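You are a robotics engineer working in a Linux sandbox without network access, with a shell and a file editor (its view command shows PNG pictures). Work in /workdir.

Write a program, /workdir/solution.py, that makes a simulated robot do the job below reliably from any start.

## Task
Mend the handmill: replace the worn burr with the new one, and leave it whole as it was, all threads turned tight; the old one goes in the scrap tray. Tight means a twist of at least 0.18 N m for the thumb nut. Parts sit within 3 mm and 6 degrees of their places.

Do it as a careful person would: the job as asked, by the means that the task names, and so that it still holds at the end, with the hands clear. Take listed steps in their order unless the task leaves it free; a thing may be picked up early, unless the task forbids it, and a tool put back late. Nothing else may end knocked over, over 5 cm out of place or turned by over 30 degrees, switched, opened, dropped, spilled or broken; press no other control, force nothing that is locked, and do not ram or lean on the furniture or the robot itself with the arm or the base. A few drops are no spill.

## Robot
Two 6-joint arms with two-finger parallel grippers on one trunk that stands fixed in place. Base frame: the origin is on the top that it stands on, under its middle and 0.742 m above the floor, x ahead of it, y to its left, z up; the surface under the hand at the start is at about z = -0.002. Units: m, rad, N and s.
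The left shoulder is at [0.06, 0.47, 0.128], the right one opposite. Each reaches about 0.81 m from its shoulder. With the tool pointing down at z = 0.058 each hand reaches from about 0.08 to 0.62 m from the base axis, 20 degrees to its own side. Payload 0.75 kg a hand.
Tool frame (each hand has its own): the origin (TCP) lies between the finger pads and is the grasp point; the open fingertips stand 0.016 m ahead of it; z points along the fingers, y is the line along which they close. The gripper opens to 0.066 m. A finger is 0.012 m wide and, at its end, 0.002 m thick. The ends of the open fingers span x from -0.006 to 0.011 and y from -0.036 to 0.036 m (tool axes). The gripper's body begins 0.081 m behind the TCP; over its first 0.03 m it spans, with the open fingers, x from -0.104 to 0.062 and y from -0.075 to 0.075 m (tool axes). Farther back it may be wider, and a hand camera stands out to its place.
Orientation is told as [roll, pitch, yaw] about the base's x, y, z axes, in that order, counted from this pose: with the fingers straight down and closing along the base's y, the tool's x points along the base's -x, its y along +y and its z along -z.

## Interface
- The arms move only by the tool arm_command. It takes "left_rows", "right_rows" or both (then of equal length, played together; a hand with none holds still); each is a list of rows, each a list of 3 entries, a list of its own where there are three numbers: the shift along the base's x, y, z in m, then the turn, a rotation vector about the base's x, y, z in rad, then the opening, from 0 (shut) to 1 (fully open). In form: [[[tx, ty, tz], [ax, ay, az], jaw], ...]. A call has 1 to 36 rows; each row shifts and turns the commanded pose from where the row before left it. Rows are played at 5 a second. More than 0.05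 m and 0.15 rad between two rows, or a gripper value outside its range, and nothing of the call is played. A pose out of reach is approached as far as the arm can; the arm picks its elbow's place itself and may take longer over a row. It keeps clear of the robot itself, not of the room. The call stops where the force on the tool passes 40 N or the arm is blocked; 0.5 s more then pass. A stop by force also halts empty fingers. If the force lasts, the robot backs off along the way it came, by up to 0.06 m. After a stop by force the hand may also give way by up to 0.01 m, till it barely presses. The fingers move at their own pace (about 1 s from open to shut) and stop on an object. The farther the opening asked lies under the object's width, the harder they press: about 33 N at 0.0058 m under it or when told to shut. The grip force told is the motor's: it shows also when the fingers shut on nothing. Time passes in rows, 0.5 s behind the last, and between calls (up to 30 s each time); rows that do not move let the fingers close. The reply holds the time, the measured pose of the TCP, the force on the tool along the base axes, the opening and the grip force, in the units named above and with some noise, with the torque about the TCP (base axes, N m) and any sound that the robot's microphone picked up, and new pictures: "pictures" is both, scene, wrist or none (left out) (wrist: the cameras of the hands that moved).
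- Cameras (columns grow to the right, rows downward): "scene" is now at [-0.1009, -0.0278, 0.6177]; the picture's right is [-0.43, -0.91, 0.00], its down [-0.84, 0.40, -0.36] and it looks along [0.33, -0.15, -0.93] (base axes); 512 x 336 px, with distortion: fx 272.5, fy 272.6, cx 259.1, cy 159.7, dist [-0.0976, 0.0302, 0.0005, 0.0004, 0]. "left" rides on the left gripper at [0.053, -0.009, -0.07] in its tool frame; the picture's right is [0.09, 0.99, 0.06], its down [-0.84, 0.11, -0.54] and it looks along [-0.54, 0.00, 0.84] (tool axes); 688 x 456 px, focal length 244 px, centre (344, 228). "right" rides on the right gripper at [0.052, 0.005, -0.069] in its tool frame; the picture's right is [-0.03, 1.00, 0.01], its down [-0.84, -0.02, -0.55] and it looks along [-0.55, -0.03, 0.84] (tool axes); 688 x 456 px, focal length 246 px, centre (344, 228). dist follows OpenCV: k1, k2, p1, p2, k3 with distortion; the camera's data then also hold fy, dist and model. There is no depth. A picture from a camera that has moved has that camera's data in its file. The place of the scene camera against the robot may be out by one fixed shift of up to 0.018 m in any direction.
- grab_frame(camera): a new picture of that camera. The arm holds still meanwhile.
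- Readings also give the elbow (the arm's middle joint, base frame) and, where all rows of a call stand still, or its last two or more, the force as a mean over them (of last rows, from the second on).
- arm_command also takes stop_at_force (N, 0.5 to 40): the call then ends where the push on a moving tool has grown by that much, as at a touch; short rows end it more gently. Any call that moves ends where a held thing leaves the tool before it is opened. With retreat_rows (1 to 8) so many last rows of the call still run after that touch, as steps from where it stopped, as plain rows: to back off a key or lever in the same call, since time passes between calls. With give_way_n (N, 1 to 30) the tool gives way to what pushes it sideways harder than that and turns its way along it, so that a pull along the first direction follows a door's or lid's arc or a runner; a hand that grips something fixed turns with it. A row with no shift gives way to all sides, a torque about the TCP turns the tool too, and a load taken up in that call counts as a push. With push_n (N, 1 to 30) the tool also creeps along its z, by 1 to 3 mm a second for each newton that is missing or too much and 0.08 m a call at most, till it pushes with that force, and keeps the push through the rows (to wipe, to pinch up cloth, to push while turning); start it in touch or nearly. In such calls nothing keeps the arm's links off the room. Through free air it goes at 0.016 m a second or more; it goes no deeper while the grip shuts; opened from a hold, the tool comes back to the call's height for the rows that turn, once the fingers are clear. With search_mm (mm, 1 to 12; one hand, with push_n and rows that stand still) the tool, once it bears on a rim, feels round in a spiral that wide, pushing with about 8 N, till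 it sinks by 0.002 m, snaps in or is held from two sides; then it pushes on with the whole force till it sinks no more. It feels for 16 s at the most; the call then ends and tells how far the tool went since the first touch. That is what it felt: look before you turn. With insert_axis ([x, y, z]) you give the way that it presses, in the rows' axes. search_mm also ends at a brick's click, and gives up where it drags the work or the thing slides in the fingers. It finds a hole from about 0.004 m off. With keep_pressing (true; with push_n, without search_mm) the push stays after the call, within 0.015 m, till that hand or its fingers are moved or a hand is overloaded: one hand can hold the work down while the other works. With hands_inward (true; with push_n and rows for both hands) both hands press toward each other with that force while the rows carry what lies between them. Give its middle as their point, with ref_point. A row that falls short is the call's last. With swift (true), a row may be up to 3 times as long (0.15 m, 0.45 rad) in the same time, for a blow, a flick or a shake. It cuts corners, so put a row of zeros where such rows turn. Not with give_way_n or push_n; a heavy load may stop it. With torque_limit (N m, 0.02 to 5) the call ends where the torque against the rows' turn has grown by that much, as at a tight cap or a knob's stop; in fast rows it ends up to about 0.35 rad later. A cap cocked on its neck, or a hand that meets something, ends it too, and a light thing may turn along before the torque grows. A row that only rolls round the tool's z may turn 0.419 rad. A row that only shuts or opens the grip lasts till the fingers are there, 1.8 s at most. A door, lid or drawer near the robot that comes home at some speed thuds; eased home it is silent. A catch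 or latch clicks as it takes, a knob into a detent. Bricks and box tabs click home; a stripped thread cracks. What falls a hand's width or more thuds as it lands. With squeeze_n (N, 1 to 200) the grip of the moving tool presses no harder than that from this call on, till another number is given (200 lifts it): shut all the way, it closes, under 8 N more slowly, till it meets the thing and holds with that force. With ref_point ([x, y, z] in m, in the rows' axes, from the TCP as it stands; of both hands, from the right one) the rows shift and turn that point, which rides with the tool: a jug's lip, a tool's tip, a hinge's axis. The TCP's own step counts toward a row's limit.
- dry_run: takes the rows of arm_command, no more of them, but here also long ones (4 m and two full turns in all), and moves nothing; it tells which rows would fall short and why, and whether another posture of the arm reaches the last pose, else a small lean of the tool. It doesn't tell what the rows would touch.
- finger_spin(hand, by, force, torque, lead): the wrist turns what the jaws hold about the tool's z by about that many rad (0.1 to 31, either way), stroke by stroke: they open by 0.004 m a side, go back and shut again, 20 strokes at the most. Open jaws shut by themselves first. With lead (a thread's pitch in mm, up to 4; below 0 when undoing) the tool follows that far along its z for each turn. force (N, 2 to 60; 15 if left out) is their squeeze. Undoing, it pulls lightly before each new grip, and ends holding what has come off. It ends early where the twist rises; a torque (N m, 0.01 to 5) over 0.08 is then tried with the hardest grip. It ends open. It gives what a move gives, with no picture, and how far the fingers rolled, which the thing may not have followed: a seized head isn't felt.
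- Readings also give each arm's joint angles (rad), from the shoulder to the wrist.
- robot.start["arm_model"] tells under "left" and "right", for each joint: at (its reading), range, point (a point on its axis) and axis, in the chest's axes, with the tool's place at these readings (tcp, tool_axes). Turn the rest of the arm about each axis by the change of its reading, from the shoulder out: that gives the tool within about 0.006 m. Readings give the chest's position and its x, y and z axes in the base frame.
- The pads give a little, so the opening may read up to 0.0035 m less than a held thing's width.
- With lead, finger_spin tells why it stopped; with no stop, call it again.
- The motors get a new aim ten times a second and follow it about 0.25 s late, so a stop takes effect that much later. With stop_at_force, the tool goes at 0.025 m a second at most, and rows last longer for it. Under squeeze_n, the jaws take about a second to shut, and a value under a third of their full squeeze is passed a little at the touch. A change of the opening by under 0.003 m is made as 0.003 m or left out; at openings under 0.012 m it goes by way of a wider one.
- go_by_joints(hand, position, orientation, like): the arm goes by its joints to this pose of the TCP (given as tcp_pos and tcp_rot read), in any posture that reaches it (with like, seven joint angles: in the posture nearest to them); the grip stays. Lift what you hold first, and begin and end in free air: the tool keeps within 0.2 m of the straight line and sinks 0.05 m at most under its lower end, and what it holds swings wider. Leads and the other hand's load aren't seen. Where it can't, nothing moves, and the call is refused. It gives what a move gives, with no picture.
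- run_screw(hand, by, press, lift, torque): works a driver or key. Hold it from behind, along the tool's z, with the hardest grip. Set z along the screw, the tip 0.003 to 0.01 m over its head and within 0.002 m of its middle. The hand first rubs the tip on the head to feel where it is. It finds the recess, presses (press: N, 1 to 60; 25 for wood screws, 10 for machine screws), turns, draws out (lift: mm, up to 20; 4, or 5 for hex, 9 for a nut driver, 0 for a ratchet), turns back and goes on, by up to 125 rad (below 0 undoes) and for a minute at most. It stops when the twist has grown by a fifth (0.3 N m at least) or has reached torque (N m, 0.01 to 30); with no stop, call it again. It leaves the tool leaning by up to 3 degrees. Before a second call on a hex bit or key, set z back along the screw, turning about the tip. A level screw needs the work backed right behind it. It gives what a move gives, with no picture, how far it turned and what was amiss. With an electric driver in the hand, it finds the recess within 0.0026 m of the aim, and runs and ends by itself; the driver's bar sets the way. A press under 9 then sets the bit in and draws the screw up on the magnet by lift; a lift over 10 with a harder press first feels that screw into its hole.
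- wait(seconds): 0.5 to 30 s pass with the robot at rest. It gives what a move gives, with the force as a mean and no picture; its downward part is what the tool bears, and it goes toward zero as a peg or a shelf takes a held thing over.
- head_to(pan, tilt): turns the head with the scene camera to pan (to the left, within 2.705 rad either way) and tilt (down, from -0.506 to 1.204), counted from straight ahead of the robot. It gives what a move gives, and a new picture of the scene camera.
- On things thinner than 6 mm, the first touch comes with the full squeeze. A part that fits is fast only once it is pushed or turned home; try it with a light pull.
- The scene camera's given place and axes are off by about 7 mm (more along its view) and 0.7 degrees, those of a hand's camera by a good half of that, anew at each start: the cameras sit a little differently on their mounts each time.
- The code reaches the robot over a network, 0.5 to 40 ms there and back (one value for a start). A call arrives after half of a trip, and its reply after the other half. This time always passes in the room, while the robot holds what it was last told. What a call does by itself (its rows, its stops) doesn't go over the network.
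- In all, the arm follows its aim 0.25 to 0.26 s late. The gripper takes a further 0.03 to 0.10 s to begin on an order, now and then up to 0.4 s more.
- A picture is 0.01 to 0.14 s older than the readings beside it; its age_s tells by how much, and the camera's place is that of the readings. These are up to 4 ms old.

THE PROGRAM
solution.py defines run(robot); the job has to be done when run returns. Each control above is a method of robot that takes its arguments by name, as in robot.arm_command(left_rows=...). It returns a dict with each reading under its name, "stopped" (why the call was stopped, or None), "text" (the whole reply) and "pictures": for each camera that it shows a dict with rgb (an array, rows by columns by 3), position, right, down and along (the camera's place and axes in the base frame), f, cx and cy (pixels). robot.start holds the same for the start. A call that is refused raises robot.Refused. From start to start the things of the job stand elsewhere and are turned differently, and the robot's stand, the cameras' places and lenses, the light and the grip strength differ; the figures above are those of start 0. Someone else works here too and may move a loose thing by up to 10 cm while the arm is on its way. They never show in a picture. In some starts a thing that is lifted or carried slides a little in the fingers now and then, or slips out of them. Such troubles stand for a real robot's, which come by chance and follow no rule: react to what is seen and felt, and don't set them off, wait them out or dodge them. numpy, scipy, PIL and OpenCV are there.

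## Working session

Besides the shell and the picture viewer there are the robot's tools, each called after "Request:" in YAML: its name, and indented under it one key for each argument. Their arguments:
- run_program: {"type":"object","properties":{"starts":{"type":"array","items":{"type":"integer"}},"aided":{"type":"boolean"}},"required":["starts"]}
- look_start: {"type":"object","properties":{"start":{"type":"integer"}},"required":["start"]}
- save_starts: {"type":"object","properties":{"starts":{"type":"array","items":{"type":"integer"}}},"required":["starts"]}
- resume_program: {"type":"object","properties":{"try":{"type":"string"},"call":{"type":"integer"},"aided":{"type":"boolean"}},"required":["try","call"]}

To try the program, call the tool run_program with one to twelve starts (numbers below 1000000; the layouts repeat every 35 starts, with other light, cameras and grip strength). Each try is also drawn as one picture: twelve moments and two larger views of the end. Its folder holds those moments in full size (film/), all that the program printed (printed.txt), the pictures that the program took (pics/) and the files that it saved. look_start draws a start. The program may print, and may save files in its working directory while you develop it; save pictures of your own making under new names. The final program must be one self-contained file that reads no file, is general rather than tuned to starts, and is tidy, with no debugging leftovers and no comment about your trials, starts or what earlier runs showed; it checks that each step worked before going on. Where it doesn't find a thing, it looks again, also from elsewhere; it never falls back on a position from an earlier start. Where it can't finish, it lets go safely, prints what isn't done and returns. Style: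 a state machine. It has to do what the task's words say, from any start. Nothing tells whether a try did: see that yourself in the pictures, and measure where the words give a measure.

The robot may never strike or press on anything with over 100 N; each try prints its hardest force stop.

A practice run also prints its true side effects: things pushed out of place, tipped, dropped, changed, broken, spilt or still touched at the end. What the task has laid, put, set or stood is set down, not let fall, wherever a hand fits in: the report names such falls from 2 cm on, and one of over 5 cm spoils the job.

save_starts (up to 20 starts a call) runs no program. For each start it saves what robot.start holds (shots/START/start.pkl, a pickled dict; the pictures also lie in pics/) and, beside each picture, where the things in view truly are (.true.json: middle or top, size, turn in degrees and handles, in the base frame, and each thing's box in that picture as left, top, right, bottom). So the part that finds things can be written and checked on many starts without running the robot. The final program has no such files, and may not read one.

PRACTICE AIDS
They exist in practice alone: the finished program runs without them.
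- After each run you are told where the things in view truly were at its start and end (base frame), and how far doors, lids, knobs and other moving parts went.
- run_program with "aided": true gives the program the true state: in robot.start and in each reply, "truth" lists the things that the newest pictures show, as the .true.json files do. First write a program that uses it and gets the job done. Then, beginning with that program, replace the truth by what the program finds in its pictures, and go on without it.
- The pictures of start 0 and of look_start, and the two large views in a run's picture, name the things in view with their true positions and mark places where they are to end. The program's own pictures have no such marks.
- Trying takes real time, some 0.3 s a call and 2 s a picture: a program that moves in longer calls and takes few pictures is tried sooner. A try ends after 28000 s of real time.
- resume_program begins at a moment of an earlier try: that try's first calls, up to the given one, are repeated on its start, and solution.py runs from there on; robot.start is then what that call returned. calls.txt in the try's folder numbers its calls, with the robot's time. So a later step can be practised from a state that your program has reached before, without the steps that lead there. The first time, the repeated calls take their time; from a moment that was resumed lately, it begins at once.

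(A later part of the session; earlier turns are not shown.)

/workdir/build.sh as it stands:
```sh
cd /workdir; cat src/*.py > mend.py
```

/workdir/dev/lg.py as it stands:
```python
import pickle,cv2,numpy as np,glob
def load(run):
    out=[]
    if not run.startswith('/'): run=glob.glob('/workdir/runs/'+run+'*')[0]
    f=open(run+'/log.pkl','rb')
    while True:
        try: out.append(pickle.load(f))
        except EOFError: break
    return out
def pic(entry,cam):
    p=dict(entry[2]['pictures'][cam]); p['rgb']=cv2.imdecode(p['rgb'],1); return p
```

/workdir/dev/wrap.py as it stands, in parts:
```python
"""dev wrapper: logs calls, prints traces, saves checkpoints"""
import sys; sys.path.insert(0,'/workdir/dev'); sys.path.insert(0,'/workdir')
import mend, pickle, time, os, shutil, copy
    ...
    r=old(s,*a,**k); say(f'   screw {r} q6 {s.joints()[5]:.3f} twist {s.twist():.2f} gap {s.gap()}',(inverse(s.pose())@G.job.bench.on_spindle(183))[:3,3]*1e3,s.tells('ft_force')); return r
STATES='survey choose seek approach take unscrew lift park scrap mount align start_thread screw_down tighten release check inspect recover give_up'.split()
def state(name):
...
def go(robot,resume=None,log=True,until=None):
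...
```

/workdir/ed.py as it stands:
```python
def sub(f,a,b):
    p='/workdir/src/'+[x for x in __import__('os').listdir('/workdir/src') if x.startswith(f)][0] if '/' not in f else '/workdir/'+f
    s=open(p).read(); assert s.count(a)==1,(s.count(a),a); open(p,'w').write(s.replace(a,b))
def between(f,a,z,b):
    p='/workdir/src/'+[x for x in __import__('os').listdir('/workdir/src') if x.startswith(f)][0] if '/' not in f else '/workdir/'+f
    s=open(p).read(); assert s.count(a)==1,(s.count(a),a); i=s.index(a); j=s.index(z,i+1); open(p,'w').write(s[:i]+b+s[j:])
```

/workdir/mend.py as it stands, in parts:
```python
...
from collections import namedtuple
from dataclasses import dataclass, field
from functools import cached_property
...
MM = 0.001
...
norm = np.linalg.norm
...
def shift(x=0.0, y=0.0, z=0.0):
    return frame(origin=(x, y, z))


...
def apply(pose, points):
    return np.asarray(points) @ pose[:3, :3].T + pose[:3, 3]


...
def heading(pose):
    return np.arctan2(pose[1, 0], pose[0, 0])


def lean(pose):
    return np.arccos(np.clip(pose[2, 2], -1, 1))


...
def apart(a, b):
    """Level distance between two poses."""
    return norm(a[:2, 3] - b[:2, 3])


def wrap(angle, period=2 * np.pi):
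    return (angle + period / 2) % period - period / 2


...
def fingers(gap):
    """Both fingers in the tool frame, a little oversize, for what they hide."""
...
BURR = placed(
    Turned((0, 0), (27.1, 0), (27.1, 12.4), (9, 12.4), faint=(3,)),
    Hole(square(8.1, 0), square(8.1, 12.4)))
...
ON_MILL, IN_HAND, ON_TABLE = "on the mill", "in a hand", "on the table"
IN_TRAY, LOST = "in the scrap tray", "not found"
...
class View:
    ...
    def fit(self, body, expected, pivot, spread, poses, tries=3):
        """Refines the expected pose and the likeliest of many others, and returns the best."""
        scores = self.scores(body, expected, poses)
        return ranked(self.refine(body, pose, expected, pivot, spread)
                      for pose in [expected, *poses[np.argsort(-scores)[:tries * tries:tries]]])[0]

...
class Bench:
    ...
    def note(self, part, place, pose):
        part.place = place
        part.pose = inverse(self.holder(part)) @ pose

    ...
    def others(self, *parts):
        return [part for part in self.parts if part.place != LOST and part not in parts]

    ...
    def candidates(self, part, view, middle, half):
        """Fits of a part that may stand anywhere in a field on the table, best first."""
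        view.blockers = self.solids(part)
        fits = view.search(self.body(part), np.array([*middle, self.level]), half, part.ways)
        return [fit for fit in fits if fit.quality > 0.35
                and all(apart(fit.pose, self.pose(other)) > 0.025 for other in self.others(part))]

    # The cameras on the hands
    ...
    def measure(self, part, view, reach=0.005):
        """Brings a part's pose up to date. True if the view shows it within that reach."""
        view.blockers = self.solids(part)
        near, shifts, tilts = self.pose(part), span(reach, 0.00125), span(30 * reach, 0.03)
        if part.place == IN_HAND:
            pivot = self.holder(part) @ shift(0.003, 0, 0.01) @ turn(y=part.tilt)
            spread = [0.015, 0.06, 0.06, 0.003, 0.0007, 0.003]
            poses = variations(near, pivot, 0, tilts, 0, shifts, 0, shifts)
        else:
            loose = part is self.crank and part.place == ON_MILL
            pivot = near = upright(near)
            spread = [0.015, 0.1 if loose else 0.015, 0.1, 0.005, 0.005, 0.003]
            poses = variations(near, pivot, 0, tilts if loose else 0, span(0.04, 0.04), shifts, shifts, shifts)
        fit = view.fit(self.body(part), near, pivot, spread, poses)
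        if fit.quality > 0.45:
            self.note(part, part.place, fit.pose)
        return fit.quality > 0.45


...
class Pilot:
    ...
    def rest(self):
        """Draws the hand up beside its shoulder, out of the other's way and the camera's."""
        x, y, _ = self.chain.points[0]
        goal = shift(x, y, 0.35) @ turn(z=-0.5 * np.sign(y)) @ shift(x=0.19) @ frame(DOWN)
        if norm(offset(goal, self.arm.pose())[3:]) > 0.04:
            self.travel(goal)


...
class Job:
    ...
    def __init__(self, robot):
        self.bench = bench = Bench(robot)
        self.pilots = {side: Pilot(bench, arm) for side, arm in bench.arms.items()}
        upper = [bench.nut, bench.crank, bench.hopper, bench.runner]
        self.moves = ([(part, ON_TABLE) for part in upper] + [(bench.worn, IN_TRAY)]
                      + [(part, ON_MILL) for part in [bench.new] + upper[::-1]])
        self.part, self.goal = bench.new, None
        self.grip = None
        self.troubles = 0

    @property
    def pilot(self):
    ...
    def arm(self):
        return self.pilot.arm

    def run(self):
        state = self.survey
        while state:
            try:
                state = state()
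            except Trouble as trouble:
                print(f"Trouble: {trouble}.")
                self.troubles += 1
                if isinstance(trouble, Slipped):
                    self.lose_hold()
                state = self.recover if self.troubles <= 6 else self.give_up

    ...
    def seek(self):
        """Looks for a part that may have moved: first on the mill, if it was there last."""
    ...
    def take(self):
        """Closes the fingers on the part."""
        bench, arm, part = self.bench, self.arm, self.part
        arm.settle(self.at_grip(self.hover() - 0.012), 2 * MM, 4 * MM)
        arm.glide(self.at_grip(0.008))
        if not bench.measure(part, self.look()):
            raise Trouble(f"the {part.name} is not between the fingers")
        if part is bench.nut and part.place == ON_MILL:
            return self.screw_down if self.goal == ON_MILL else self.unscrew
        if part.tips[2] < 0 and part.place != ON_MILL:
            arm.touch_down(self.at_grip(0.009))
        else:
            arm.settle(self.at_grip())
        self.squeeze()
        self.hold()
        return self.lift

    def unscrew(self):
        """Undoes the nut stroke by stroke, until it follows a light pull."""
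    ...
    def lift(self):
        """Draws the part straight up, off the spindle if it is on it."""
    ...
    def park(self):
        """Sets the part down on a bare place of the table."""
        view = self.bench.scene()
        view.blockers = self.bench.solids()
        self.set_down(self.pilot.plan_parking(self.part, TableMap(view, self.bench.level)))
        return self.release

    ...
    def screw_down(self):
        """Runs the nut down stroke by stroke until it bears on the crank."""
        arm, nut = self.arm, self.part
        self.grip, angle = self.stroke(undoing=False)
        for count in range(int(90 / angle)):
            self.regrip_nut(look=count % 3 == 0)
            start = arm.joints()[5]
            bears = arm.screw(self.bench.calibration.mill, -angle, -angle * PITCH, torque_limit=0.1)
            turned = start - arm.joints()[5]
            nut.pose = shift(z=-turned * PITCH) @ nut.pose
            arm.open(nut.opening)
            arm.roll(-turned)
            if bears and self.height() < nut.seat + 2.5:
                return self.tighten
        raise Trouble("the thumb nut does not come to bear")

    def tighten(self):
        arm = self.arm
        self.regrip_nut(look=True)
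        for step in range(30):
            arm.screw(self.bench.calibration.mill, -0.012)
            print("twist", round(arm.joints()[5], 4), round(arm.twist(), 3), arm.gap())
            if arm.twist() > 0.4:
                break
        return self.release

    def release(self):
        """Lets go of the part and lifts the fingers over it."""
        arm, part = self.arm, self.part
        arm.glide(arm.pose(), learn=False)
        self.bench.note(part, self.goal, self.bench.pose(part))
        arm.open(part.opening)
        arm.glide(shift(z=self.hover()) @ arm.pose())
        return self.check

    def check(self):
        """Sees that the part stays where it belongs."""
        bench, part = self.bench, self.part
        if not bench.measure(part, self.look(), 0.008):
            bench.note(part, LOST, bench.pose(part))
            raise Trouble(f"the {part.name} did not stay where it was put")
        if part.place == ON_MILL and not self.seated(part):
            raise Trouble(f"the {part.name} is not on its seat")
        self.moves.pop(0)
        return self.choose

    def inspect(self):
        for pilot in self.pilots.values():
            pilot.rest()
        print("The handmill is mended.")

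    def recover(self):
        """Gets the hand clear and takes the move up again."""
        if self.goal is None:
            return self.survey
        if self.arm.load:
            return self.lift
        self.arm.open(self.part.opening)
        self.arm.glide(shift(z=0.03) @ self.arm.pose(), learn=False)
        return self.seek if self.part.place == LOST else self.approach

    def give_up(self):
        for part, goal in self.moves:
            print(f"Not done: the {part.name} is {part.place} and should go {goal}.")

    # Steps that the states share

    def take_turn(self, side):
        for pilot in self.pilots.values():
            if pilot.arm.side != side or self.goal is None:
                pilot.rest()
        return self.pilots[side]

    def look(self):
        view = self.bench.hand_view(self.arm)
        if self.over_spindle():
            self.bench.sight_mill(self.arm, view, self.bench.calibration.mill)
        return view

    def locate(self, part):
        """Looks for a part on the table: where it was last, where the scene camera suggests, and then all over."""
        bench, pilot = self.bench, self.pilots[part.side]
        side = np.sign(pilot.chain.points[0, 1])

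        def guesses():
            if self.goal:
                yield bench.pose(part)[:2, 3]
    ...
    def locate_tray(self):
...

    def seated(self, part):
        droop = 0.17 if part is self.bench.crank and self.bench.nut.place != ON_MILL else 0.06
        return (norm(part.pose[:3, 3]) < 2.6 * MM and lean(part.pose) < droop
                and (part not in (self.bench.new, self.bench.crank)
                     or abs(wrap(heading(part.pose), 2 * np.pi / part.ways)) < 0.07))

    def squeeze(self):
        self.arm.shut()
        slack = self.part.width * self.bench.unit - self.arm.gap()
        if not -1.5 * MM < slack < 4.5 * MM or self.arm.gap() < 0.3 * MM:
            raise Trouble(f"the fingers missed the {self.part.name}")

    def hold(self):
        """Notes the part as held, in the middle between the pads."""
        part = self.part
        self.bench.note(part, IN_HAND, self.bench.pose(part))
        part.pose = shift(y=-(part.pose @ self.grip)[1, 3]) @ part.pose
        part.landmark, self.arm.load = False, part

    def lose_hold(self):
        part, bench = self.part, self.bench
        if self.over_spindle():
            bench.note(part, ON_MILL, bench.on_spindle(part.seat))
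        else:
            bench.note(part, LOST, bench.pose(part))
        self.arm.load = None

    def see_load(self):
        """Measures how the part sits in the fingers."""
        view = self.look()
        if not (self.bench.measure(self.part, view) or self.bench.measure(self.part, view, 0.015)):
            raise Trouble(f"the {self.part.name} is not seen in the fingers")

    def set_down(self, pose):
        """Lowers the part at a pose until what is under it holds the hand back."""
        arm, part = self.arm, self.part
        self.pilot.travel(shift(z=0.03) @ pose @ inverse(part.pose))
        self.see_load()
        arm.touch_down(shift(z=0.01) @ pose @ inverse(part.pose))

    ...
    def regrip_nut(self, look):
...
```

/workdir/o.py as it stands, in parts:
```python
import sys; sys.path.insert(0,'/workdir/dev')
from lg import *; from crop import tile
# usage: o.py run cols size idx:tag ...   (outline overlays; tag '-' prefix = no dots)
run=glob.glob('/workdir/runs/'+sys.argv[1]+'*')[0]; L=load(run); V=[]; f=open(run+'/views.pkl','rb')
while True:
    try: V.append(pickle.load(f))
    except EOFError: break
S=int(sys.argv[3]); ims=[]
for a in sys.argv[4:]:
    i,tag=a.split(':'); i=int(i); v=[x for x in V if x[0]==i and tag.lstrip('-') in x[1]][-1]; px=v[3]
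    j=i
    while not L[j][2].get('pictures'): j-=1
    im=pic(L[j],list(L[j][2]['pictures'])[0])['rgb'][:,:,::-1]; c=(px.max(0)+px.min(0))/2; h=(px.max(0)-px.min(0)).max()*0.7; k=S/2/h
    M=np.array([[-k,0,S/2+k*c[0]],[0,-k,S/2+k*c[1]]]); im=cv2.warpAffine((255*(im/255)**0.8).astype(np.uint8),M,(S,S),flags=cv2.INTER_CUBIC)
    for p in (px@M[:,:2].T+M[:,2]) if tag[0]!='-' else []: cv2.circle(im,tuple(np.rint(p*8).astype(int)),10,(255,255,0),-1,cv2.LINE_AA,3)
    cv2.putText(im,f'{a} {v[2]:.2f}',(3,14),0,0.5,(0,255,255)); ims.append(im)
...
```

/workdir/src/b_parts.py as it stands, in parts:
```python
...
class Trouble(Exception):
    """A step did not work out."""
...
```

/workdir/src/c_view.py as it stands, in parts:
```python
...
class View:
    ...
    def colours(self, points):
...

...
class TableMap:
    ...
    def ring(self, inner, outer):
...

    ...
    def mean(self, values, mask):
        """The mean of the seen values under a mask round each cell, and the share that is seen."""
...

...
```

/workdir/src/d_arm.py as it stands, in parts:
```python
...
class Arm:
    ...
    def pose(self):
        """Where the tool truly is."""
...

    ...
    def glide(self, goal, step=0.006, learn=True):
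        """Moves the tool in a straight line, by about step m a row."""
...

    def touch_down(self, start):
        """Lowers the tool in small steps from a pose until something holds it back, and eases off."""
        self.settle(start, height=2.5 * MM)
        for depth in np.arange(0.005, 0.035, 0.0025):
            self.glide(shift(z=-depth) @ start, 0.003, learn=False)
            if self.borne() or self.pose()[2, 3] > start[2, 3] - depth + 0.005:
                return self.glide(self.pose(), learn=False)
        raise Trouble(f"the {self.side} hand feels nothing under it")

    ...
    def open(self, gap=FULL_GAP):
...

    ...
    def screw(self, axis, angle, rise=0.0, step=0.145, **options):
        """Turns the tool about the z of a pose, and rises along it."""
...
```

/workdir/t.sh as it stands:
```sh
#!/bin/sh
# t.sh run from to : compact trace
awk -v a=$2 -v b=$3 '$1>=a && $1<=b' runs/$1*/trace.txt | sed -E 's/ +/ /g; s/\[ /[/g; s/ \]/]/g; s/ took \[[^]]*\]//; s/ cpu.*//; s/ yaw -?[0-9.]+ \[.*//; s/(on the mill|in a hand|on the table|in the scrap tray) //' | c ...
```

Request:
resume_program:
  try: "022_start5"
  call: 41
  aided: true

```text
start 5: the program ran to its end; ended at 194 s after 106 calls; force stops 0; side effects: quern nut is still touched; picture: runs/025_start5/film.png
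truly, at the start (base frame, m): new burr middle [0.148, -0.167, 0.005], turned 56.0 degrees; runner with its shaft middle [0.2, 0.046, 0.127], turned -94.0 degrees; brass hopper middle [0.2, 0.046, 0.108], turned -94.0 degrees; crank middle [0.197, 0.007, 0.179], turned -94.0 degrees; thumb nut middle [0.2, 0.046, 0.176], turned -94.0 degrees; scrap tray top [0.076, -0.285, 0.003], turned -89.0 degrees; sealed herb jar middle [0.527, -0.231, 0.07], turned -117.0 degrees; leaflet middle [0.469, 0.243, 0.14], turned -77.0 degrees; sealed herb jar middle [0.51, -0.351, 0.07], turned -49.0 degrees; scrap tray middle [0.076, -0.285, 0.01], turned -89.0 degrees; sealed herb jar middle [0.508, -0.472, 0.07], turned -106.0 degrees
truly, at the end (base frame, m): new burr middle [0.148, -0.167, 0.005], turned 56.0 degrees; runner with its shaft middle [0.2, 0.046, 0.127], turned -94.0 degrees; brass hopper middle [0.2, 0.046, 0.108], turned -94.0 degrees; crank middle [0.197, 0.007, 0.178], turned -95.0 degrees; thumb nut middle [0.2, 0.046, 0.176], turned -94.0 degrees; scrap tray top [0.076, -0.285, 0.003], turned -89.0 degrees; leaflet middle [0.469, 0.243, 0.14], turned -77.0 degrees; scrap tray middle [0.076, -0.285, 0.01], turned -89.0 degrees; sealed herb jar middle [0.51, -0.351, 0.07], turned -49.0 degrees; sealed herb jar middle [0.508, -0.472, 0.07], turned -106.0 degrees; sealed herb jar middle [0.527, -0.231, 0.07], turned -117.0 degrees
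-1/-94/-94:0.13 -2/-94/-94:0.19 -4/-94/-94:0.10 -5/-94/-94:0.18 -6/-94/-94:0.19 -7/-94/-94:0.28 -8/-94/-93:0.28 -9/-94/-94:0.36
-9/-94/-94:0.10 -9/-93/-93:-0.26 -8/-93/-93:-0.31 -6/-93/-93:-0.25 -5/-93/-93:-0.40 -4/-93/-93:-0.41 -3/-92/-93:-0.47 -2/-91/-93:-0.46 -0/-90/-93:-0.45 1/-89/-93:-0.42 2/-88/-93:-0.39 3/-87/-93:-0.42 4/-85/-93:-0.39 6/-84/-93:-0.37 7/-83/-92:-0.31 8/-82/-92:-0.30 9/-81/-92:-0.27 10/-80/-92:-0.28 11/-78/-92:-0.25 12/-77/-91:-0.22 14/-76/-91:-0.22 15/-75/-91:-0.19 16/-74/-91:-0.17 17/-72/-91:-0.20 19/-71/-91:-0.16
24/-65/-91:-0.12 30/-59/-91:-0.06 36/-53/-91:-0.09 41/-48/-91:-0.08 47/-42/-91:-0.10 53/-36/-91:-0.11 59/-30/-91:-0.09 64/-25/-91:-0.06 70/-19/-91:-0.09 76/-13/-91:-0.08 81/-8/-91:-0.10 87/-2/-91:-0.05 93/4/-91:-0.09 98/10/-91:-0.12 104/16/-91:-0.10
100/11/-92:0.15 94/6/-92:0.14 88/0/-93:0.09 83/-6/-93:0.13 77/-12/-93:0.15 71/-17/-94:0.07 66/-23/-94:0.13 60/-28/-94:0.12 54/-34/-94:0.10 49/-40/-94:0.10 43/-45/-94:0.08 37/-51/-94:0.13 31/-57/-94:0.10 26/-63/-94:0.10 20/-68/-94:0.14
18/-70/-94:0.14 18/-70/-94:0.15 16/-71/-94:0.17 15/-73/-94:0.17 14/-74/-94:0.18 13/-75/-94:0.22 12/-76/-94:0.19 11/-77/-94:0.22 10/-78/-94:0.26 9/-78/-94:0.26 7/-80/-94:0.28 6/-81/-94:0.31 5/-81/-94:0.30 4/-82/-94:0.33 3/-83/-94:0.32 2/-84/-94:0.30 1/-85/-94:0.35 -1/-86/-94:0.42 -2/-86/-94:0.36 -3/-87/-94:0.41 -4/-88/-94:0.44 -5/-89/-95:0.41 -6/-90/-95:0.45 -7/-90/-95:0.43 -8/-91/-95:0.47 -10/-92/-95:0.52 -11/-93/-95:0.50 -12/-94/-95:0.53 -13/-94/-95:0.43 -15/-94/-95:0.43 -15/-94/-95:0.47 -17/-94/-95:0.40 -18/-94/-95:0.38 -19/-94/-95:0.38 -21/-94/-95:0.29
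```

```bash
cd /workdir
cat > /tmp/e.py <<'E'
import sys; sys.path.insert(0,'/workdir')
from ed import *
sub('a',"from dataclasses","from contextlib import suppress\nfrom dataclasses")
between('f',"    def tighten(self):","    def release",'''    def tighten(self):
        """Turns the nut on in small steps until its twist is well over what is asked."""
        def twist():
            self.arm.screw(self.bench.calibration.mill, -0.025)
            return self.arm.twist()

        friction = np.median([twist() for _ in range(7)])
        self.regrip_nut(look=True)
        twists, most = [0, 0], 0
        while most < 1.75 * TIGHT and len(twists) < 30:
            twists.append(twist() - friction)
            most = max(most, np.mean(twists[-3:]))
        if most < 1.35 * TIGHT:
            raise Trouble("the thumb nut is not tight yet")
        print(f"The thumb nut took a twist of {most:.2f} N m.")
        return self.release

''')
sub('f',"PITCH = ","TIGHT = 0.18\nPITCH = ")
sub('f',"nut.seat + 2.5:","nut.seat + 3:")
sub('f',"""            raise Trouble(f"the {part.name} is not on its seat")
""","""            raise Trouble(f"the {part.name} is not on its seat")
        if part.place == IN_TRAY and apart(self.locate_tray(), part.pose) > 0.028:
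            raise Trouble(f"the {part.name} is not in the scrap tray")
""")
between('f',"    def inspect(self):","    # Steps that",'''    def inspect(self):
        """Looks the whole mill over. The crank may have turned along with the nut."""
        bench = self.bench
        self.part, self.moves = bench.crank, [(bench.crank, ON_MILL), (bench.nut, ON_MILL)]
        self.seek()
        if self.seated(bench.crank):
            self.moves = []
            return self.finish
        self.inspections += 1
        return self.approach if self.inspections < 3 else self.finish

    def recover(self):
        """Gets the hand clear and takes the move up again."""
        if self.goal is None:
            return self.survey
        if self.arm.load:
            return self.lift
        self.back_off()
        return self.seek if self.part.place == LOST else self.approach

    def give_up(self):
        """Sets down what the hand holds, and lets go."""
        self.goal = ON_TABLE
        with suppress(Trouble):
            if self.arm.load:
                self.lift()
                self.park()
                self.release()
        with suppress(Trouble):
            if self.arm.load:
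                self.arm.touch_down(self.arm.pose(), 0.3)
        with suppress(Trouble):
            self.back_off()
        return self.finish

    def finish(self):
        """Draws both hands back and tells how things stand."""
        for pilot in self.pilots.values():
            with suppress(Trouble):
                pilot.rest()
        for part, goal in self.moves:
            print(f"Not done: putting the {part.name} {goal}; it is {part.place}.")
        if not self.moves:
            print("The handmill is mended.")

''')
sub('f',"        self.troubles = 0\n\n    @property","        self.troubles = self.inspections = 0\n\n    @property")
sub('f',"    def look(self):","""    def back_off(self):
        self.arm.open(self.part.opening)
        self.arm.glide(shift(z=0.03) @ self.arm.pose(), learn=False)

    def look(self):""")
sub('f',"        self.hold()\n        return self.lift\n\n    def unscrew","        self.hold()\n        return self.align if part is bench.crank and bench.nut.place == ON_MILL else self.lift\n\n    def unscrew")
sub('d',"def touch_down(self, start):","def touch_down(self, start, reach=0.035):")
sub('d',"np.arange(0.005, 0.035, 0.0025)","np.arange(0.005, reach, 0.0025)")
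between('f',"    def seated(","    def squeeze",'''    def seated(self, part):
        bench = self.bench
        off, droop = (3.6 * MM, 0.17) if part is bench.crank and bench.nut.place != ON_MILL else (2.8 * MM, 0.07)
        askew = wrap(heading(part.pose), 2 * np.pi / part.ways) if part in (bench.new, bench.crank) else 0
        return norm(part.pose[:3, 3]) < off and lean(part.pose) < droop and abs(askew) < 0.07

''')
between('f',"    def lose_hold(","    def set_down",'''    def see_load(self):
        """Measures how the part sits in the fingers."""
        view = self.look()
        if not self.bench.measure(self.part, view):
            self.bench.measure(self.part, view, 0.015)

''')
sub('f',"                    self.lose_hold()\n","                    self.bench.note(self.part, LOST, self.bench.pose(self.part))\n                    self.arm.load = None\n")
sub('e',"spread = [0.015, 0.1 if loose else 0.015, 0.1, 0.005, 0.005, 0.003]","aside = 0.0002 if part is self.nut and part.place == ON_MILL else 0.005\n            spread = [0.015, 0.1 if loose else 0.015, 0.1, aside, aside, 0.003]")
sub('e',"""        return [fit for fit in fits if fit.quality > 0.35
                and all(apart(fit.pose, self.pose(other)) > 0.025 for other in self.others(part))]
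""","""        return [fit for fit in fits if fit.quality > 0.35 and self.could_be(part, view, fit.pose)]

    def could_be(self, part, view, pose):
        \"\"\"No other part is known to be at that pose, and of the burrs only the worn one is rusty.\"\"\"
        red, green, _ = np.median(view.colours(apply(pose, ring(19, 12)[:, :3] * self.unit)), axis=0)
        return (all(apart(pose, self.pose(other)) > 0.025 for other in self.others(part))
                and (part.pieces is not BURR or (red > 1.35 * green) == (part is self.worn)))
""")
sub('dev/wrap.py',"recover give_up","recover give_up finish")
E
python3 /tmp/e.py && sh build.sh && cat > solution.py <<'E'
import sys; sys.path.insert(0,'/workdir/dev')
import wrap
def run(robot): wrap.go(robot)
E
cp solution.py dev/sol_dev.py; df -h /workdir | tail -1; du -sh runs/022_start0
```

```text
/dev/vda        252G  2.3G   79G   3% /
102M	runs/022_start0
```

Request:
run_program:
  starts: [1,2,3,4,6,7]
  aided: true

```text
start 1: the program ran to its end; ended at 943 s after 540 calls; force stops 0; side effects: none; picture: runs/026_start1/film.png
truly, at the start (base frame, m): new burr middle [0.355, -0.324, 0.004], turned -52.0 degrees; runner with its shaft middle [0.149, 0.002, 0.125], turned -83.0 degrees; brass hopper middle [0.149, 0.002, 0.106], turned -83.0 degrees; crank middle [0.154, -0.036, 0.176], turned -83.0 degrees; thumb nut middle [0.149, 0.002, 0.174], turned -83.0 degrees; scrap tray top [0.248, -0.15, 0.001], turned 95.0 degrees; leaflet middle [0.347, 0.38, 0.124], turned -72.0 degrees; sealed herb jar middle [0.511, -0.353, 0.07], turned -41.0 degrees; sealed herb jar middle [0.562, -0.497, 0.07], turned -56.0 degrees; sealed herb jar middle [0.544, -0.169, 0.07], turned -96.0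 degrees; scrap tray middle [0.248, -0.15, 0.008], turned 95.0 degrees
truly, at the end (base frame, m): runner with its shaft middle [0.15, 0.002, 0.125], turned -84.0 degrees; brass hopper middle [0.15, 0.001, 0.106], turned -84.0 degrees; crank middle [0.153, -0.036, 0.176], turned -86.0 degrees; thumb nut middle [0.149, 0.002, 0.174], turned -82.0 degrees; worn burr middle [0.249, -0.154, 0.007], turned -74.0 degrees; scrap tray top [0.248, -0.15, 0.001], turned 95.0 degrees; leaflet middle [0.347, 0.38, 0.124], turned -72.0 degrees; sealed herb jar middle [0.511, -0.353, 0.07], turned -41.0 degrees; scrap tray middle [0.248, -0.15, 0.008], turned 95.0 degrees
The thumb nut took a twist of 0.32 N m.
The handmill is mended.

start 2: the program ran to its end; ended at 991 s after 573 calls; force stops 0; side effects: none; picture: runs/026_start2/film.png
truly, at the start (base frame, m): new burr middle [0.135, -0.15, 0.003], turned -140.0 degrees; runner with its shaft middle [0.122, 0.082, 0.124], turned -91.0 degrees; brass hopper middle [0.122, 0.082, 0.105], turned -91.0 degrees; crank middle [0.121, 0.042, 0.174], turned -91.0 degrees; thumb nut middle [0.122, 0.082, 0.174], turned 164.0 degrees; scrap tray top [0.01, -0.249, 0.001], turned -86.0 degrees; leaflet middle [0.419, 0.331, 0.136], turned -102.0 degrees; sealed herb jar middle [0.473, -0.173, 0.069], turned -133.0 degrees; sealed herb jar middle [0.493, -0.297, 0.069], turned -86.0 degrees; scrap tray middle [0.01, -0.249, 0.007], turned -86.0 degrees
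truly, at the end (base frame, m): runner with its shaft middle [0.122, 0.081, 0.124], turned -91.0 degrees; brass hopper middle [0.122, 0.081, 0.105], turned 148.0 degrees; crank middle [0.12, 0.043, 0.175], turned -93.0 degrees; thumb nut middle [0.122, 0.082, 0.173], turned 72.0 degrees; worn burr middle [0.009, -0.247, 0.007], turned -15.0 degrees; scrap tray top [0.01, -0.249, 0.001], turned -86.0 degrees; leaflet middle [0.419, 0.331, 0.136], turned -102.0 degrees; sealed herb jar middle [0.467, -0.439, 0.069], turned -101.0 degrees; sealed herb jar middle [0.493, -0.297, 0.069], turned -86.0 degrees; scrap tray middle [0.01, -0.249, 0.007], turned -86.0 degrees; sealed herb jar middle [0.473, -0.173, 0.069], turned -133.0 degrees
Trouble: the scrap tray is not to be seen.
Trouble: the hopper is not where it was.
The thumb nut took a twist of 0.32 N m.
The handmill is mended.

start 3: the program ran to its end; ended at 1059 s after 648 calls; force stops 0; side effects: none; picture: runs/026_start3/film.png
truly, at the start (base frame, m): new burr middle [0.22, -0.175, 0.005], turned 123.0 degrees; runner with its shaft middle [0.172, 0.054, 0.125], turned -85.0 degrees; brass hopper middle [0.172, 0.054, 0.106], turned -85.0 degrees; crank middle [0.175, 0.016, 0.176], turned -85.0 degrees; thumb nut middle [0.172, 0.054, 0.174], turned -85.0 degrees; scrap tray top [0.063, -0.291, 0.002], turned -95.0 degrees; leaflet middle [0.351, 0.312, 0.14], turned -81.0 degrees; sealed herb jar middle [0.581, -0.134, 0.073], turned -47.0 degrees; sealed herb jar middle [0.581, -0.284, 0.073], turned -80.0 degrees; scrap tray middle [0.063, -0.291, 0.009], turned -95.0 degrees; sealed herb jar middle [0.577, -0.408, 0.073], turned -34.0 degrees
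truly, at the end (base frame, m): runner with its shaft middle [0.172, 0.054, 0.125], turned -88.0 degrees; brass hopper middle [0.172, 0.053, 0.106], turned -93.0 degrees; crank middle [0.172, 0.015, 0.176], turned -90.0 degrees; thumb nut middle [0.172, 0.054, 0.174], turned -84.0 degrees; worn burr middle [0.065, -0.292, 0.008], turned 17.0 degrees; scrap tray top [0.063, -0.291, 0.002], turned -95.0 degrees; leaflet middle [0.351, 0.312, 0.14], turned -81.0 degrees; scrap tray middle [0.063, -0.291, 0.009], turned -95.0 degrees
The thumb nut took a twist of 0.35 N m.
The thumb nut took a twist of 0.40 N m.
Trouble: the thumb nut did not stay where it was put.
Trouble: the thumb nut is not between the fingers.
Trouble: the thumb nut is not between the fingers.
Trouble: the thumb nut is not between the fingers.
The thumb nut took a twist of 0.35 N m.
Trouble: the thumb nut did not stay where it was put.
Trouble: the left arm finds no clear way.
Trouble: the left arm finds no clear way.
Not done: putting the thumb nut on the mill; it is on the mill.

start 4: the program ran to its end; ended at 352 s after 174 calls; force stops 0; side effects: none; picture: runs/026_start4/film.png
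truly, at the start (base frame, m): new burr middle [0.236, -0.143, 0.003], turned -72.0 degrees; runner with its shaft middle [0.15, -0.031, 0.132], turned -96.0 degrees; brass hopper middle [0.15, -0.031, 0.112], turned -96.0 degrees; crank middle [0.146, -0.073, 0.184], turned -96.0 degrees; thumb nut middle [0.15, -0.031, 0.185], turned -26.0 degrees; scrap tray top [0.243, -0.382, 0.001], turned 81.0 degrees; sealed herb jar middle [0.463, -0.328, 0.074], turned -103.0 degrees; scrap tray middle [0.243, -0.382, 0.008], turned 81.0 degrees; sealed herb jar middle [0.466, -0.458, 0.074], turned -111.0 degrees; leaflet middle [0.426, 0.259, 0.124], turned -94.0 degrees; sealed herb jar middle [0.437, -0.582, 0.074], turned -81.0 degrees
truly, at the end (base frame, m): new burr middle [0.236, -0.143, 0.003], turned -72.0 degrees; runner with its shaft middle [0.15, -0.031, 0.132], turned -96.0 degrees; brass hopper middle [0.15, -0.031, 0.112], turned -96.0 degrees; crank middle [0.145, -0.073, 0.182], turned -96.0 degrees; thumb nut middle [0.133, 0.296, 0.005], turned -16.0 degrees; scrap tray top [0.243, -0.382, 0.001], turned 81.0 degrees; scrap tray middle [0.243, -0.382, 0.008], turned 81.0 degrees; leaflet middle [0.426, 0.259, 0.124], turned -94.0 degrees; sealed herb jar middle [0.463, -0.328, 0.074], turned -103.0 degrees; sealed herb jar middle [0.466, -0.458, 0.074], turned -111.0 degrees; sealed herb jar middle [0.437, -0.582, 0.074], turned -81.0 degrees
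Trouble: the left arm finds no clear way.
Trouble: the left arm finds no clear way.
Trouble: the left arm finds no clear way.
Trouble: the left arm finds no clear way.
Trouble: the left arm finds no clear way.
Trouble: the left arm finds no clear way.
Trouble: the left arm cannot reach there.
Not done: putting the crank on the table; it is on the mill.
Not done: putting the hopper on the table; it is on the mill.
Not done: putting the runner on the table; it is on the mill.
Not done: putting the worn burr in the scrap tray; it is on the mill.
Not done: putting the new burr on the mill; it is on the table.
Not done: putting the runner on the mill; it is on the mill.
Not done: putting the hopper on the mill; it is on the mill.
Not done: putting the crank on the mill; it is on the mill.
Not done: putting the thumb nut on the mill; it is on the table.

start 6: the program ran to its end; ended at 525 s after 279 calls; force stops 0; side effects: none; picture: runs/026_start6/film.png
truly, at the start (base frame, m): new burr middle [0.164, -0.35, -0.001], turned 33.0 degrees; runner with its shaft middle [0.138, 0.082, 0.123], turned -86.0 degrees; brass hopper middle [0.138, 0.082, 0.104], turned -86.0 degrees; crank middle [0.141, 0.041, 0.173], turned -86.0 degrees; thumb nut middle [0.138, 0.082, 0.175], turned 106.0 degrees; scrap tray top [0.226, -0.162, -0.004], turned 126.0 degrees; leaflet middle [0.337, 0.392, 0.128], turned -90.0 degrees; scrap tray middle [0.226, -0.162, 0.003], turned 126.0 degrees; sealed herb jar middle [0.521, -0.115, 0.068], turned -54.0 degrees; sealed herb jar middle [0.51, -0.259, 0.068], turned -79.0 degrees
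truly, at the end (base frame, m): new burr middle [0.164, -0.35, -0.001], turned 33.0 degrees; runner with its shaft middle [0.028, -0.22, 0.034], turned -101.0 degrees; brass hopper middle [0.08, 0.275, 0.034], turned -120.0 degrees; crank middle [0.023, 0.146, 0.015], turned -80.0 degrees; thumb nut middle [0.151, 0.216, 0.0], turned 71.0 degrees; worn burr middle [0.222, -0.163, 0.003], turned 15.0 degrees; scrap tray top [0.226, -0.162, -0.004], turned 126.0 degrees; leaflet middle [0.337, 0.392, 0.128], turned -90.0 degrees; scrap tray middle [0.226, -0.162, 0.003], turned 126.0 degrees; sealed herb jar middle [0.532, -0.391, 0.068], turned -70.0 degrees; sealed herb jar middle [0.51, -0.259, 0.068], turned -79.0 degrees
Trouble: the right arm was held up: out of reach.
Trouble: the right arm was held up: out of reach.
Trouble: the right arm was held up: out of reach.
Trouble: the right arm was held up: out of reach.
Trouble: the right arm was held up: out of reach.
Trouble: the right arm was held up: out of reach.
Trouble: the right arm was held up: out of reach.
Not done: putting the new burr on the mill; it is on the table.
Not done: putting the runner on the mill; it is on the table.
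Not done: putting the hopper on the mill; it is on the table.
Not done: putting the crank on the mill; it is on the table.
Not done: putting the thumb nut on the mill; it is on the table.

start 7: the program ran to its end; ended at 1053 s after 673 calls; force stops 0; side effects: none; picture: runs/026_start7/film.png
truly, at the start (base frame, m): new burr middle [0.176, -0.15, -0.002], turned 157.0 degrees; runner with its shaft middle [0.199, 0.04, 0.122], turned -95.0 degrees; brass hopper middle [0.199, 0.04, 0.102], turned -95.0 degrees; crank middle [0.196, -0.001, 0.172], turned -95.0 degrees; thumb nut middle [0.199, 0.04, 0.173], turned -23.0 degrees; scrap tray top [0.122, -0.304, -0.004], turned 169.0 degrees; leaflet middle [0.462, 0.359, 0.13], turned -105.0 degrees; sealed herb jar middle [0.519, -0.224, 0.063], turned -68.0 degrees; scrap tray middle [0.122, -0.304, 0.003], turned 169.0 degrees; sealed herb jar middle [0.545, -0.363, 0.063], turned -90.0 degrees
truly, at the end (base frame, m): runner with its shaft middle [0.2, 0.039, 0.122], turned -97.0 degrees; brass hopper middle [0.2, 0.039, 0.102], turned -97.0 degrees; crank middle [0.193, 0.0, 0.174], turned -100.0 degrees; thumb nut middle [0.199, 0.04, 0.172], turned 34.0 degrees; worn burr middle [0.119, -0.305, 0.002], turned 150.0 degrees; scrap tray top [0.122, -0.304, -0.004], turned 169.0 degrees; leaflet middle [0.462, 0.359, 0.13], turned -105.0 degrees; scrap tray middle [0.122, -0.304, 0.003], turned 169.0 degrees; sealed herb jar middle [0.545, -0.363, 0.063], turned -90.0 degrees
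Trouble: the right arm finds no clear way.
The thumb nut took a twist of 0.32 N m.
Trouble: the thumb nut is not on its seat.
The thumb nut took a twist of 0.32 N m.
Trouble: the thumb nut is not on its seat.
The thumb nut took a twist of 0.32 N m.
Trouble: the thumb nut is not on its seat.
The thumb nut took a twist of 0.32 N m.
Trouble: the thumb nut is not on its seat.
Trouble: the thumb nut is not where it was.
The thumb nut took a twist of 0.32 N m.
Trouble: the thumb nut is not on its seat.
Trouble: the thumb nut is not where it was.
Not done: putting the thumb nut on the mill; it is not found.
```

```bash
cd /workdir; cat > r.sh <<'E'
#!/bin/sh
# r.sh run lines max : trace before each RECOVER
./t.sh $1 0 9999 | sed -E 's/ d \[[^]]*\]//' | grep -B$2 -m${3:-9} RECOVER
E
chmod +x r.sh; tail -1 runs/026_start1/trace.txt; echo == 2; ./r.sh 026_start2 5; echo == 3;  ./r.sh 026_start3 22 1 | grep -v screw; ./t.sh 026_start3 0 999 | grep -E "crank q|nut q|INSPECT|ALIGN|CHECK (th|cr)" | tail -32 | sed -E 's/ d \[[^]]*\]//'
```

```text
540 END cpu 77 wall 1031
== 2
260 tray [14. -258. 0.] r[0. 0. -85.9]
262 tray False
263 tray [14. -258. 0.] r[0. 0. -85.9]
265 tray False
266 tray False
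266 RECOVER worn burr clock 478.6
--
359 mill r q0.64 raw [-0.2 -1.6 1.4 -0.4 -0.3 -0.1] unit 0.969
359 runner q0.70 [-0.6 -0.2 -1.5] r[0.3 -0.4 0.6] ERR [-0.4 1.9 -2.] yaw 1 tilt 1/0
359 CHOOSE runner clock 622.5
361 APPROACH hopper clock 631.0
365 hopper q0.14 [95.1 285. -4.7] r[-0.1 0.1 -120.8] ERR [56.2 -0.8 -0.2] yaw 1 tilt 0/0
365 RECOVER hopper clock 639.0
== 3
542 ! ['stopped in row 2 (left hand): the torque grew by the amount asked; the commanded pose is now the measured one']
544 TIGHTEN thumb nut clock 931.0
552 mill l q0.64 raw [4.1 11. -0.4 2.1 -1.1 1.3] unit 0.963
552 thumb nut q0.46 [0.2 -0.2 -2.3] r[0.9 1.8 -0.1] ERR [-0.2 -0.5 -2.] yaw -9 tilt 2/0
556 settle 4 [-0.6 -0.3 -0.9 0.2 -1. 0.5]
557 shut 0.0265 31.9
560 RELEASE thumb nut clock 944.1
561 push [-0.2 -0.1 -3. 0. -0. -0.] F [-1.3 2.7 -0.2] h 174.1
563 CHECK thumb nut clock 948.3
564 mill l q0.64 raw [-1.9 11.7 -0.6 2.2 -0.1 3.2] unit 0.963
564 thumb nut q0.42 [0. 0. 0.] r[0. 0. 0.] ERR [0. 0. 0.2] yaw -6 tilt 0/0
564 RECOVER thumb nut clock 948.3
425 thumb nut q0.73 [54.5 190.6 -2.2] r[-0. -0.5 59.9] ERR [-0. 0.1 0.1] yaw -3 tilt 1/0
430 thumb nut q0.70 [1.4 0.3 18.4] r[179.9 0.7 135.] ERR [-0.5 -0.4 -0.2] yaw -2 tilt 1/1
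435 thumb nut q0.68 [1.5 0.4 18.7] r[-179.3 -0.3 134.9] ERR [-0.4 -0.4 -0.5] yaw -3 tilt 1/0
444 thumb nut q0.64 [0.1 -0.3 3.5] r[1.2 0.7 -0.1] ERR [-0.4 -0.3 -1.2] yaw 14 tilt 1/0
466 thumb nut q0.55 [0.2 -0.2 0.6] r[1.2 2. -0.3] ERR [-0.4 -0.5 -1.1] yaw 14 tilt 2/0
486 thumb nut q0.58 [0.2 -0.1 -1.9] r[0.2 1.1 -0.1] ERR [-0.1 -0.3 -1.6] yaw 3 tilt 1/0
511 CHECK thumb nut clock 878.7
512 thumb nut q0.59 [0.3 0.1 -1.6] r[-0.4 1.5 0.2] ERR [0.2 -0.4 -1.3] yaw -12 tilt 2/0
512 INSPECT thumb nut clock 878.7
518 crank q0.75 [1.6 -0.1 -0.5] r[-0.1 1.1 -4.3] ERR [0.3 -1.5 -1.] yaw 0 tilt 1/0
522 crank q0.69 [0.1 0.1 -0.3] r[-0. -0.3 -4.5] ERR [0.3 0.5 0.2] yaw 0 tilt 0/0
524 ALIGN crank clock 901.1
529 CHECK crank clock 907.8
530 crank q0.74 [1.4 -0.3 -1.1] r[0. 0.5 -3.3] ERR [-0.2 -1.1 -1.1] yaw 0 tilt 0/0
535 thumb nut q0.56 [0.4 0.1 -1.8] r[0.2 0.9 0.3] ERR [0.1 -0.5 -1.6] yaw -13 tilt 1/0
538 thumb nut q0.49 [0.6 -0.2 -2.4] r[1.3 1.1 -0.7] ERR [-0.3 -0.7 -2.1] yaw -14 tilt 2/0
539 thumb nut q0.49 [0.8 -0.4 -2.] r[0.9 1.5 -1.1] ERR [-0.5 -1. -1.8] yaw -14 tilt 2/0
552 thumb nut q0.46 [0.2 -0.2 -2.3] r[0.9 1.8 -0.1] ERR [-0.2 -0.5 -2.] yaw -9 tilt 2/0
563 CHECK thumb nut clock 948.3
564 thumb nut q0.42 [0. 0. 0.] r[0. 0. 0.] ERR [0. 0. 0.2] yaw -6 tilt 0/0
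573 thumb nut q0.54 [0.2 -0. -2.5] r[-0.9 0.9 -29.6] ERR [0.1 -0.4 -2.4] yaw -6 tilt 1/0
577 thumb nut q0.38 [0.2 -0. -2.5] r[-0.9 0.9 -29.6] ERR [0.1 -0.4 -2.4] yaw -6 tilt 1/0
584 thumb nut q0.51 [0.4 -0. -2.9] r[-0.4 1.2 -29.6] ERR [0. -0.5 -2.8] yaw -6 tilt 1/0
587 thumb nut q0.38 [0.4 -0. -2.9] r[-0.4 1.2 -29.6] ERR [0. -0.5 -2.8] yaw -6 tilt 1/0
594 thumb nut q0.45 [0.6 -0. -3.2] r[-0.4 1.4 -29.4] ERR [-0. -0.7 -3.1] yaw -6 tilt 1/0
597 thumb nut q0.42 [0.6 -0. -3.2] r[-0.4 1.4 -29.4] ERR [-0. -0.7 -3.1] yaw -6 tilt 1/0
604 thumb nut q0.52 [0.7 -0.1 -2.4] r[-0.3 1.5 -29.4] ERR [-0.1 -0.9 -2.4] yaw -6 tilt 2/0
607 thumb nut q0.46 [0.9 -0.2 -2.1] r[-0. 1.6 -29.4] ERR [-0.2 -1.1 -2.] yaw -6 tilt 2/0
608 thumb nut q0.55 [1. -0.3 -0.8] r[0.1 1.8 -29.6] ERR [-0.3 -1.3 -0.7] yaw -6 tilt 2/0
624 thumb nut q0.51 [0.3 -0.1 -2.1] r[0.5 2. 0.2] ERR [-0.1 -0.6 -2.1] yaw -2 tilt 2/0
635 CHECK thumb nut clock 1034.0
636 thumb nut q0.41 [0. 0. 0.] r[0. 0. 0.] ERR [0. 0. 0.1] yaw -1 tilt 0/0
```

```bash
cd /workdir && echo == 7; ./r.sh 026_start7 3 3; echo == 4; ./r.sh 026_start4 5 1;  echo == 6; ./r.sh 026_start6 3 1; grep -m1 "out of reach" runs/026_start6/trace.txt
```

```text
== 7
259 settle 1 [-7.1 4.8 1.3 -0.8 -1.9 -3.3]
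260 new burr q0.63 [9.1 0. 18.2] r[158.3 32.5 -36.3] ERR [-0. 1. -1.] yaw 1 tilt 1/1
260 MOUNT new burr clock 476.9
260 RECOVER new burr clock 476.9
--
499 CHECK thumb nut clock 867.1
500 mill l q0.70 raw [1.2 10.6 1.1 2.4 -0.2 -1.9] unit 0.988
500 thumb nut q0.62 [0.2 -0. -3.1] r[0. 1.2 -0.1] ERR [-0.1 -0.3 -3.2] yaw -7 tilt 1/0
500 RECOVER thumb nut clock 867.1
--
538 CHECK thumb nut clock 904.0
539 mill l q0.64 raw [1.1 6.4 0. 1.4 0.3 -0.4] unit 0.987
539 thumb nut q0.56 [0.2 -0.1 -4.6] r[0.3 1.4 -0.3] ERR [-0.2 -0.4 -4.7] yaw -9 tilt 1/0
539 RECOVER thumb nut clock 904.0
== 4
152 thumb nut q0.74 [129.3 295.6 -4.7] r[-0.2 -0.1 18.5] ERR [1.3 -0.2 0.2] yaw 5 tilt 0/0
152 CHOOSE thumb nut clock 318.6
152 SEEK crank clock 318.6
155 mill l q0.81 raw [-1.5 0. 0.8 0.1 -0. -0.1] unit 1.029
155 APPROACH crank clock 324.6
156 RECOVER crank clock 326.8
== 6
249 CHOOSE worn burr clock 477.2
249 APPROACH new burr clock 477.2
252 ! ["right hand out of reach, approached as far as the arm can: row 1 (row 1: the arm would meet the robot's body; short by 0.004 m and 0.0 rad)"]
252 RECOVER new burr clock 486.4
252    ! ["right hand out of reach, approached as far as the arm can: row 1 (row 1: the arm would meet the robot's body; short by 0.004 m and 0.0 rad)"]
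```

```bash
cd /workdir && python3 o.py 026_start7 2 440 539:nut 539:mill && cp pics/a.png /tmp/a1.png && python3 o.py 026_start3 2 440 594:nut 594:mill && python3 -c "
import cv2,numpy as np
cv2.imwrite('pics/a.png',np.vstack([cv2.imread('/tmp/a1.png'),cv2.imread('pics/a.png')]))"; ./t.sh 026_start7 415 540 | grep -E "mill|nut q" | sed -E 's/ d \[[^]]*\]//'
```

```text
417 mill l q0.72 raw [-6.3 17.7 -1.2 4.1 1.4 0.4] unit 0.989
417 thumb nut q0.68 [3. 0.2 18.4] r[-179.6 -0.9 149.8] ERR [-0.2 0.5 -1.] yaw 10 tilt 1/0
428 mill l q0.73 raw [7.1 17.8 4.7 3.3 -2.2 0.8] unit 0.988
428 thumb nut q0.60 [0.2 -0.1 4.7] r[0.8 1.2 -0.1] ERR [-0.3 -0.3 -1.3] yaw -1 tilt 1/0
451 mill l q0.66 raw [8.6 16.7 -5.3 2.9 -1.7 1.4] unit 0.988
451 thumb nut q0.62 [0.2 -0.3 0.8] r[1.2 1.1 -0.2] ERR [-0.5 -0.3 -1.2] yaw -0 tilt 2/0
482 mill l q0.64 raw [4.5 11.7 -0.3 1.9 0.3 -0.9] unit 0.988
482 thumb nut q0.48 [0.2 -0.2 -2.4] r[0.8 1.3 -0.4] ERR [-0.3 -0.4 -2.4] yaw 10 tilt 2/0
500 mill l q0.70 raw [1.2 10.6 1.1 2.4 -0.2 -1.9] unit 0.988
500 thumb nut q0.62 [0.2 -0. -3.1] r[0. 1.2 -0.1] ERR [-0.1 -0.3 -3.2] yaw -7 tilt 1/0
506 mill l q0.66 raw [8.6 10.4 -0. 2.2 -2.5 0.6] unit 0.988
506 thumb nut q0.48 [0.3 -0.2 -3.6] r[0.7 1.3 -0.6] ERR [-0.3 -0.5 -3.6] yaw -8 tilt 2/0
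509 mill l q0.65 raw [-3.4 8.6 0.4 1.5 1. -1.5] unit 0.988
509 thumb nut q0.58 [0.6 -0.4 -3.] r[0.9 2.2 -1.] ERR [-0.6 -0.9 -3.1] yaw -8 tilt 2/0
510 mill l q0.66 raw [11. 11.8 1.7 1. -1.8 1.4] unit 0.987
510 thumb nut q0.47 [0.9 -0.6 -2.6] r[0.9 2.1 -1.8] ERR [-0.8 -1.1 -2.6] yaw -9 tilt 2/0
523 mill l q0.72 raw [7. 11. -0.2 1.8 -1.8 2.2] unit 0.987
523 thumb nut q0.57 [0.4 -0.2 -2.8] r[0.4 2.6 -0.2] ERR [-0.3 -0.7 -2.9] yaw -12 tilt 3/0
539 mill l q0.64 raw [1.1 6.4 0. 1.4 0.3 -0.4] unit 0.987
539 thumb nut q0.56 [0.2 -0.1 -4.6] r[0.3 1.4 -0.3] ERR [-0.2 -0.4 -4.7] yaw -9 tilt 1/0
```

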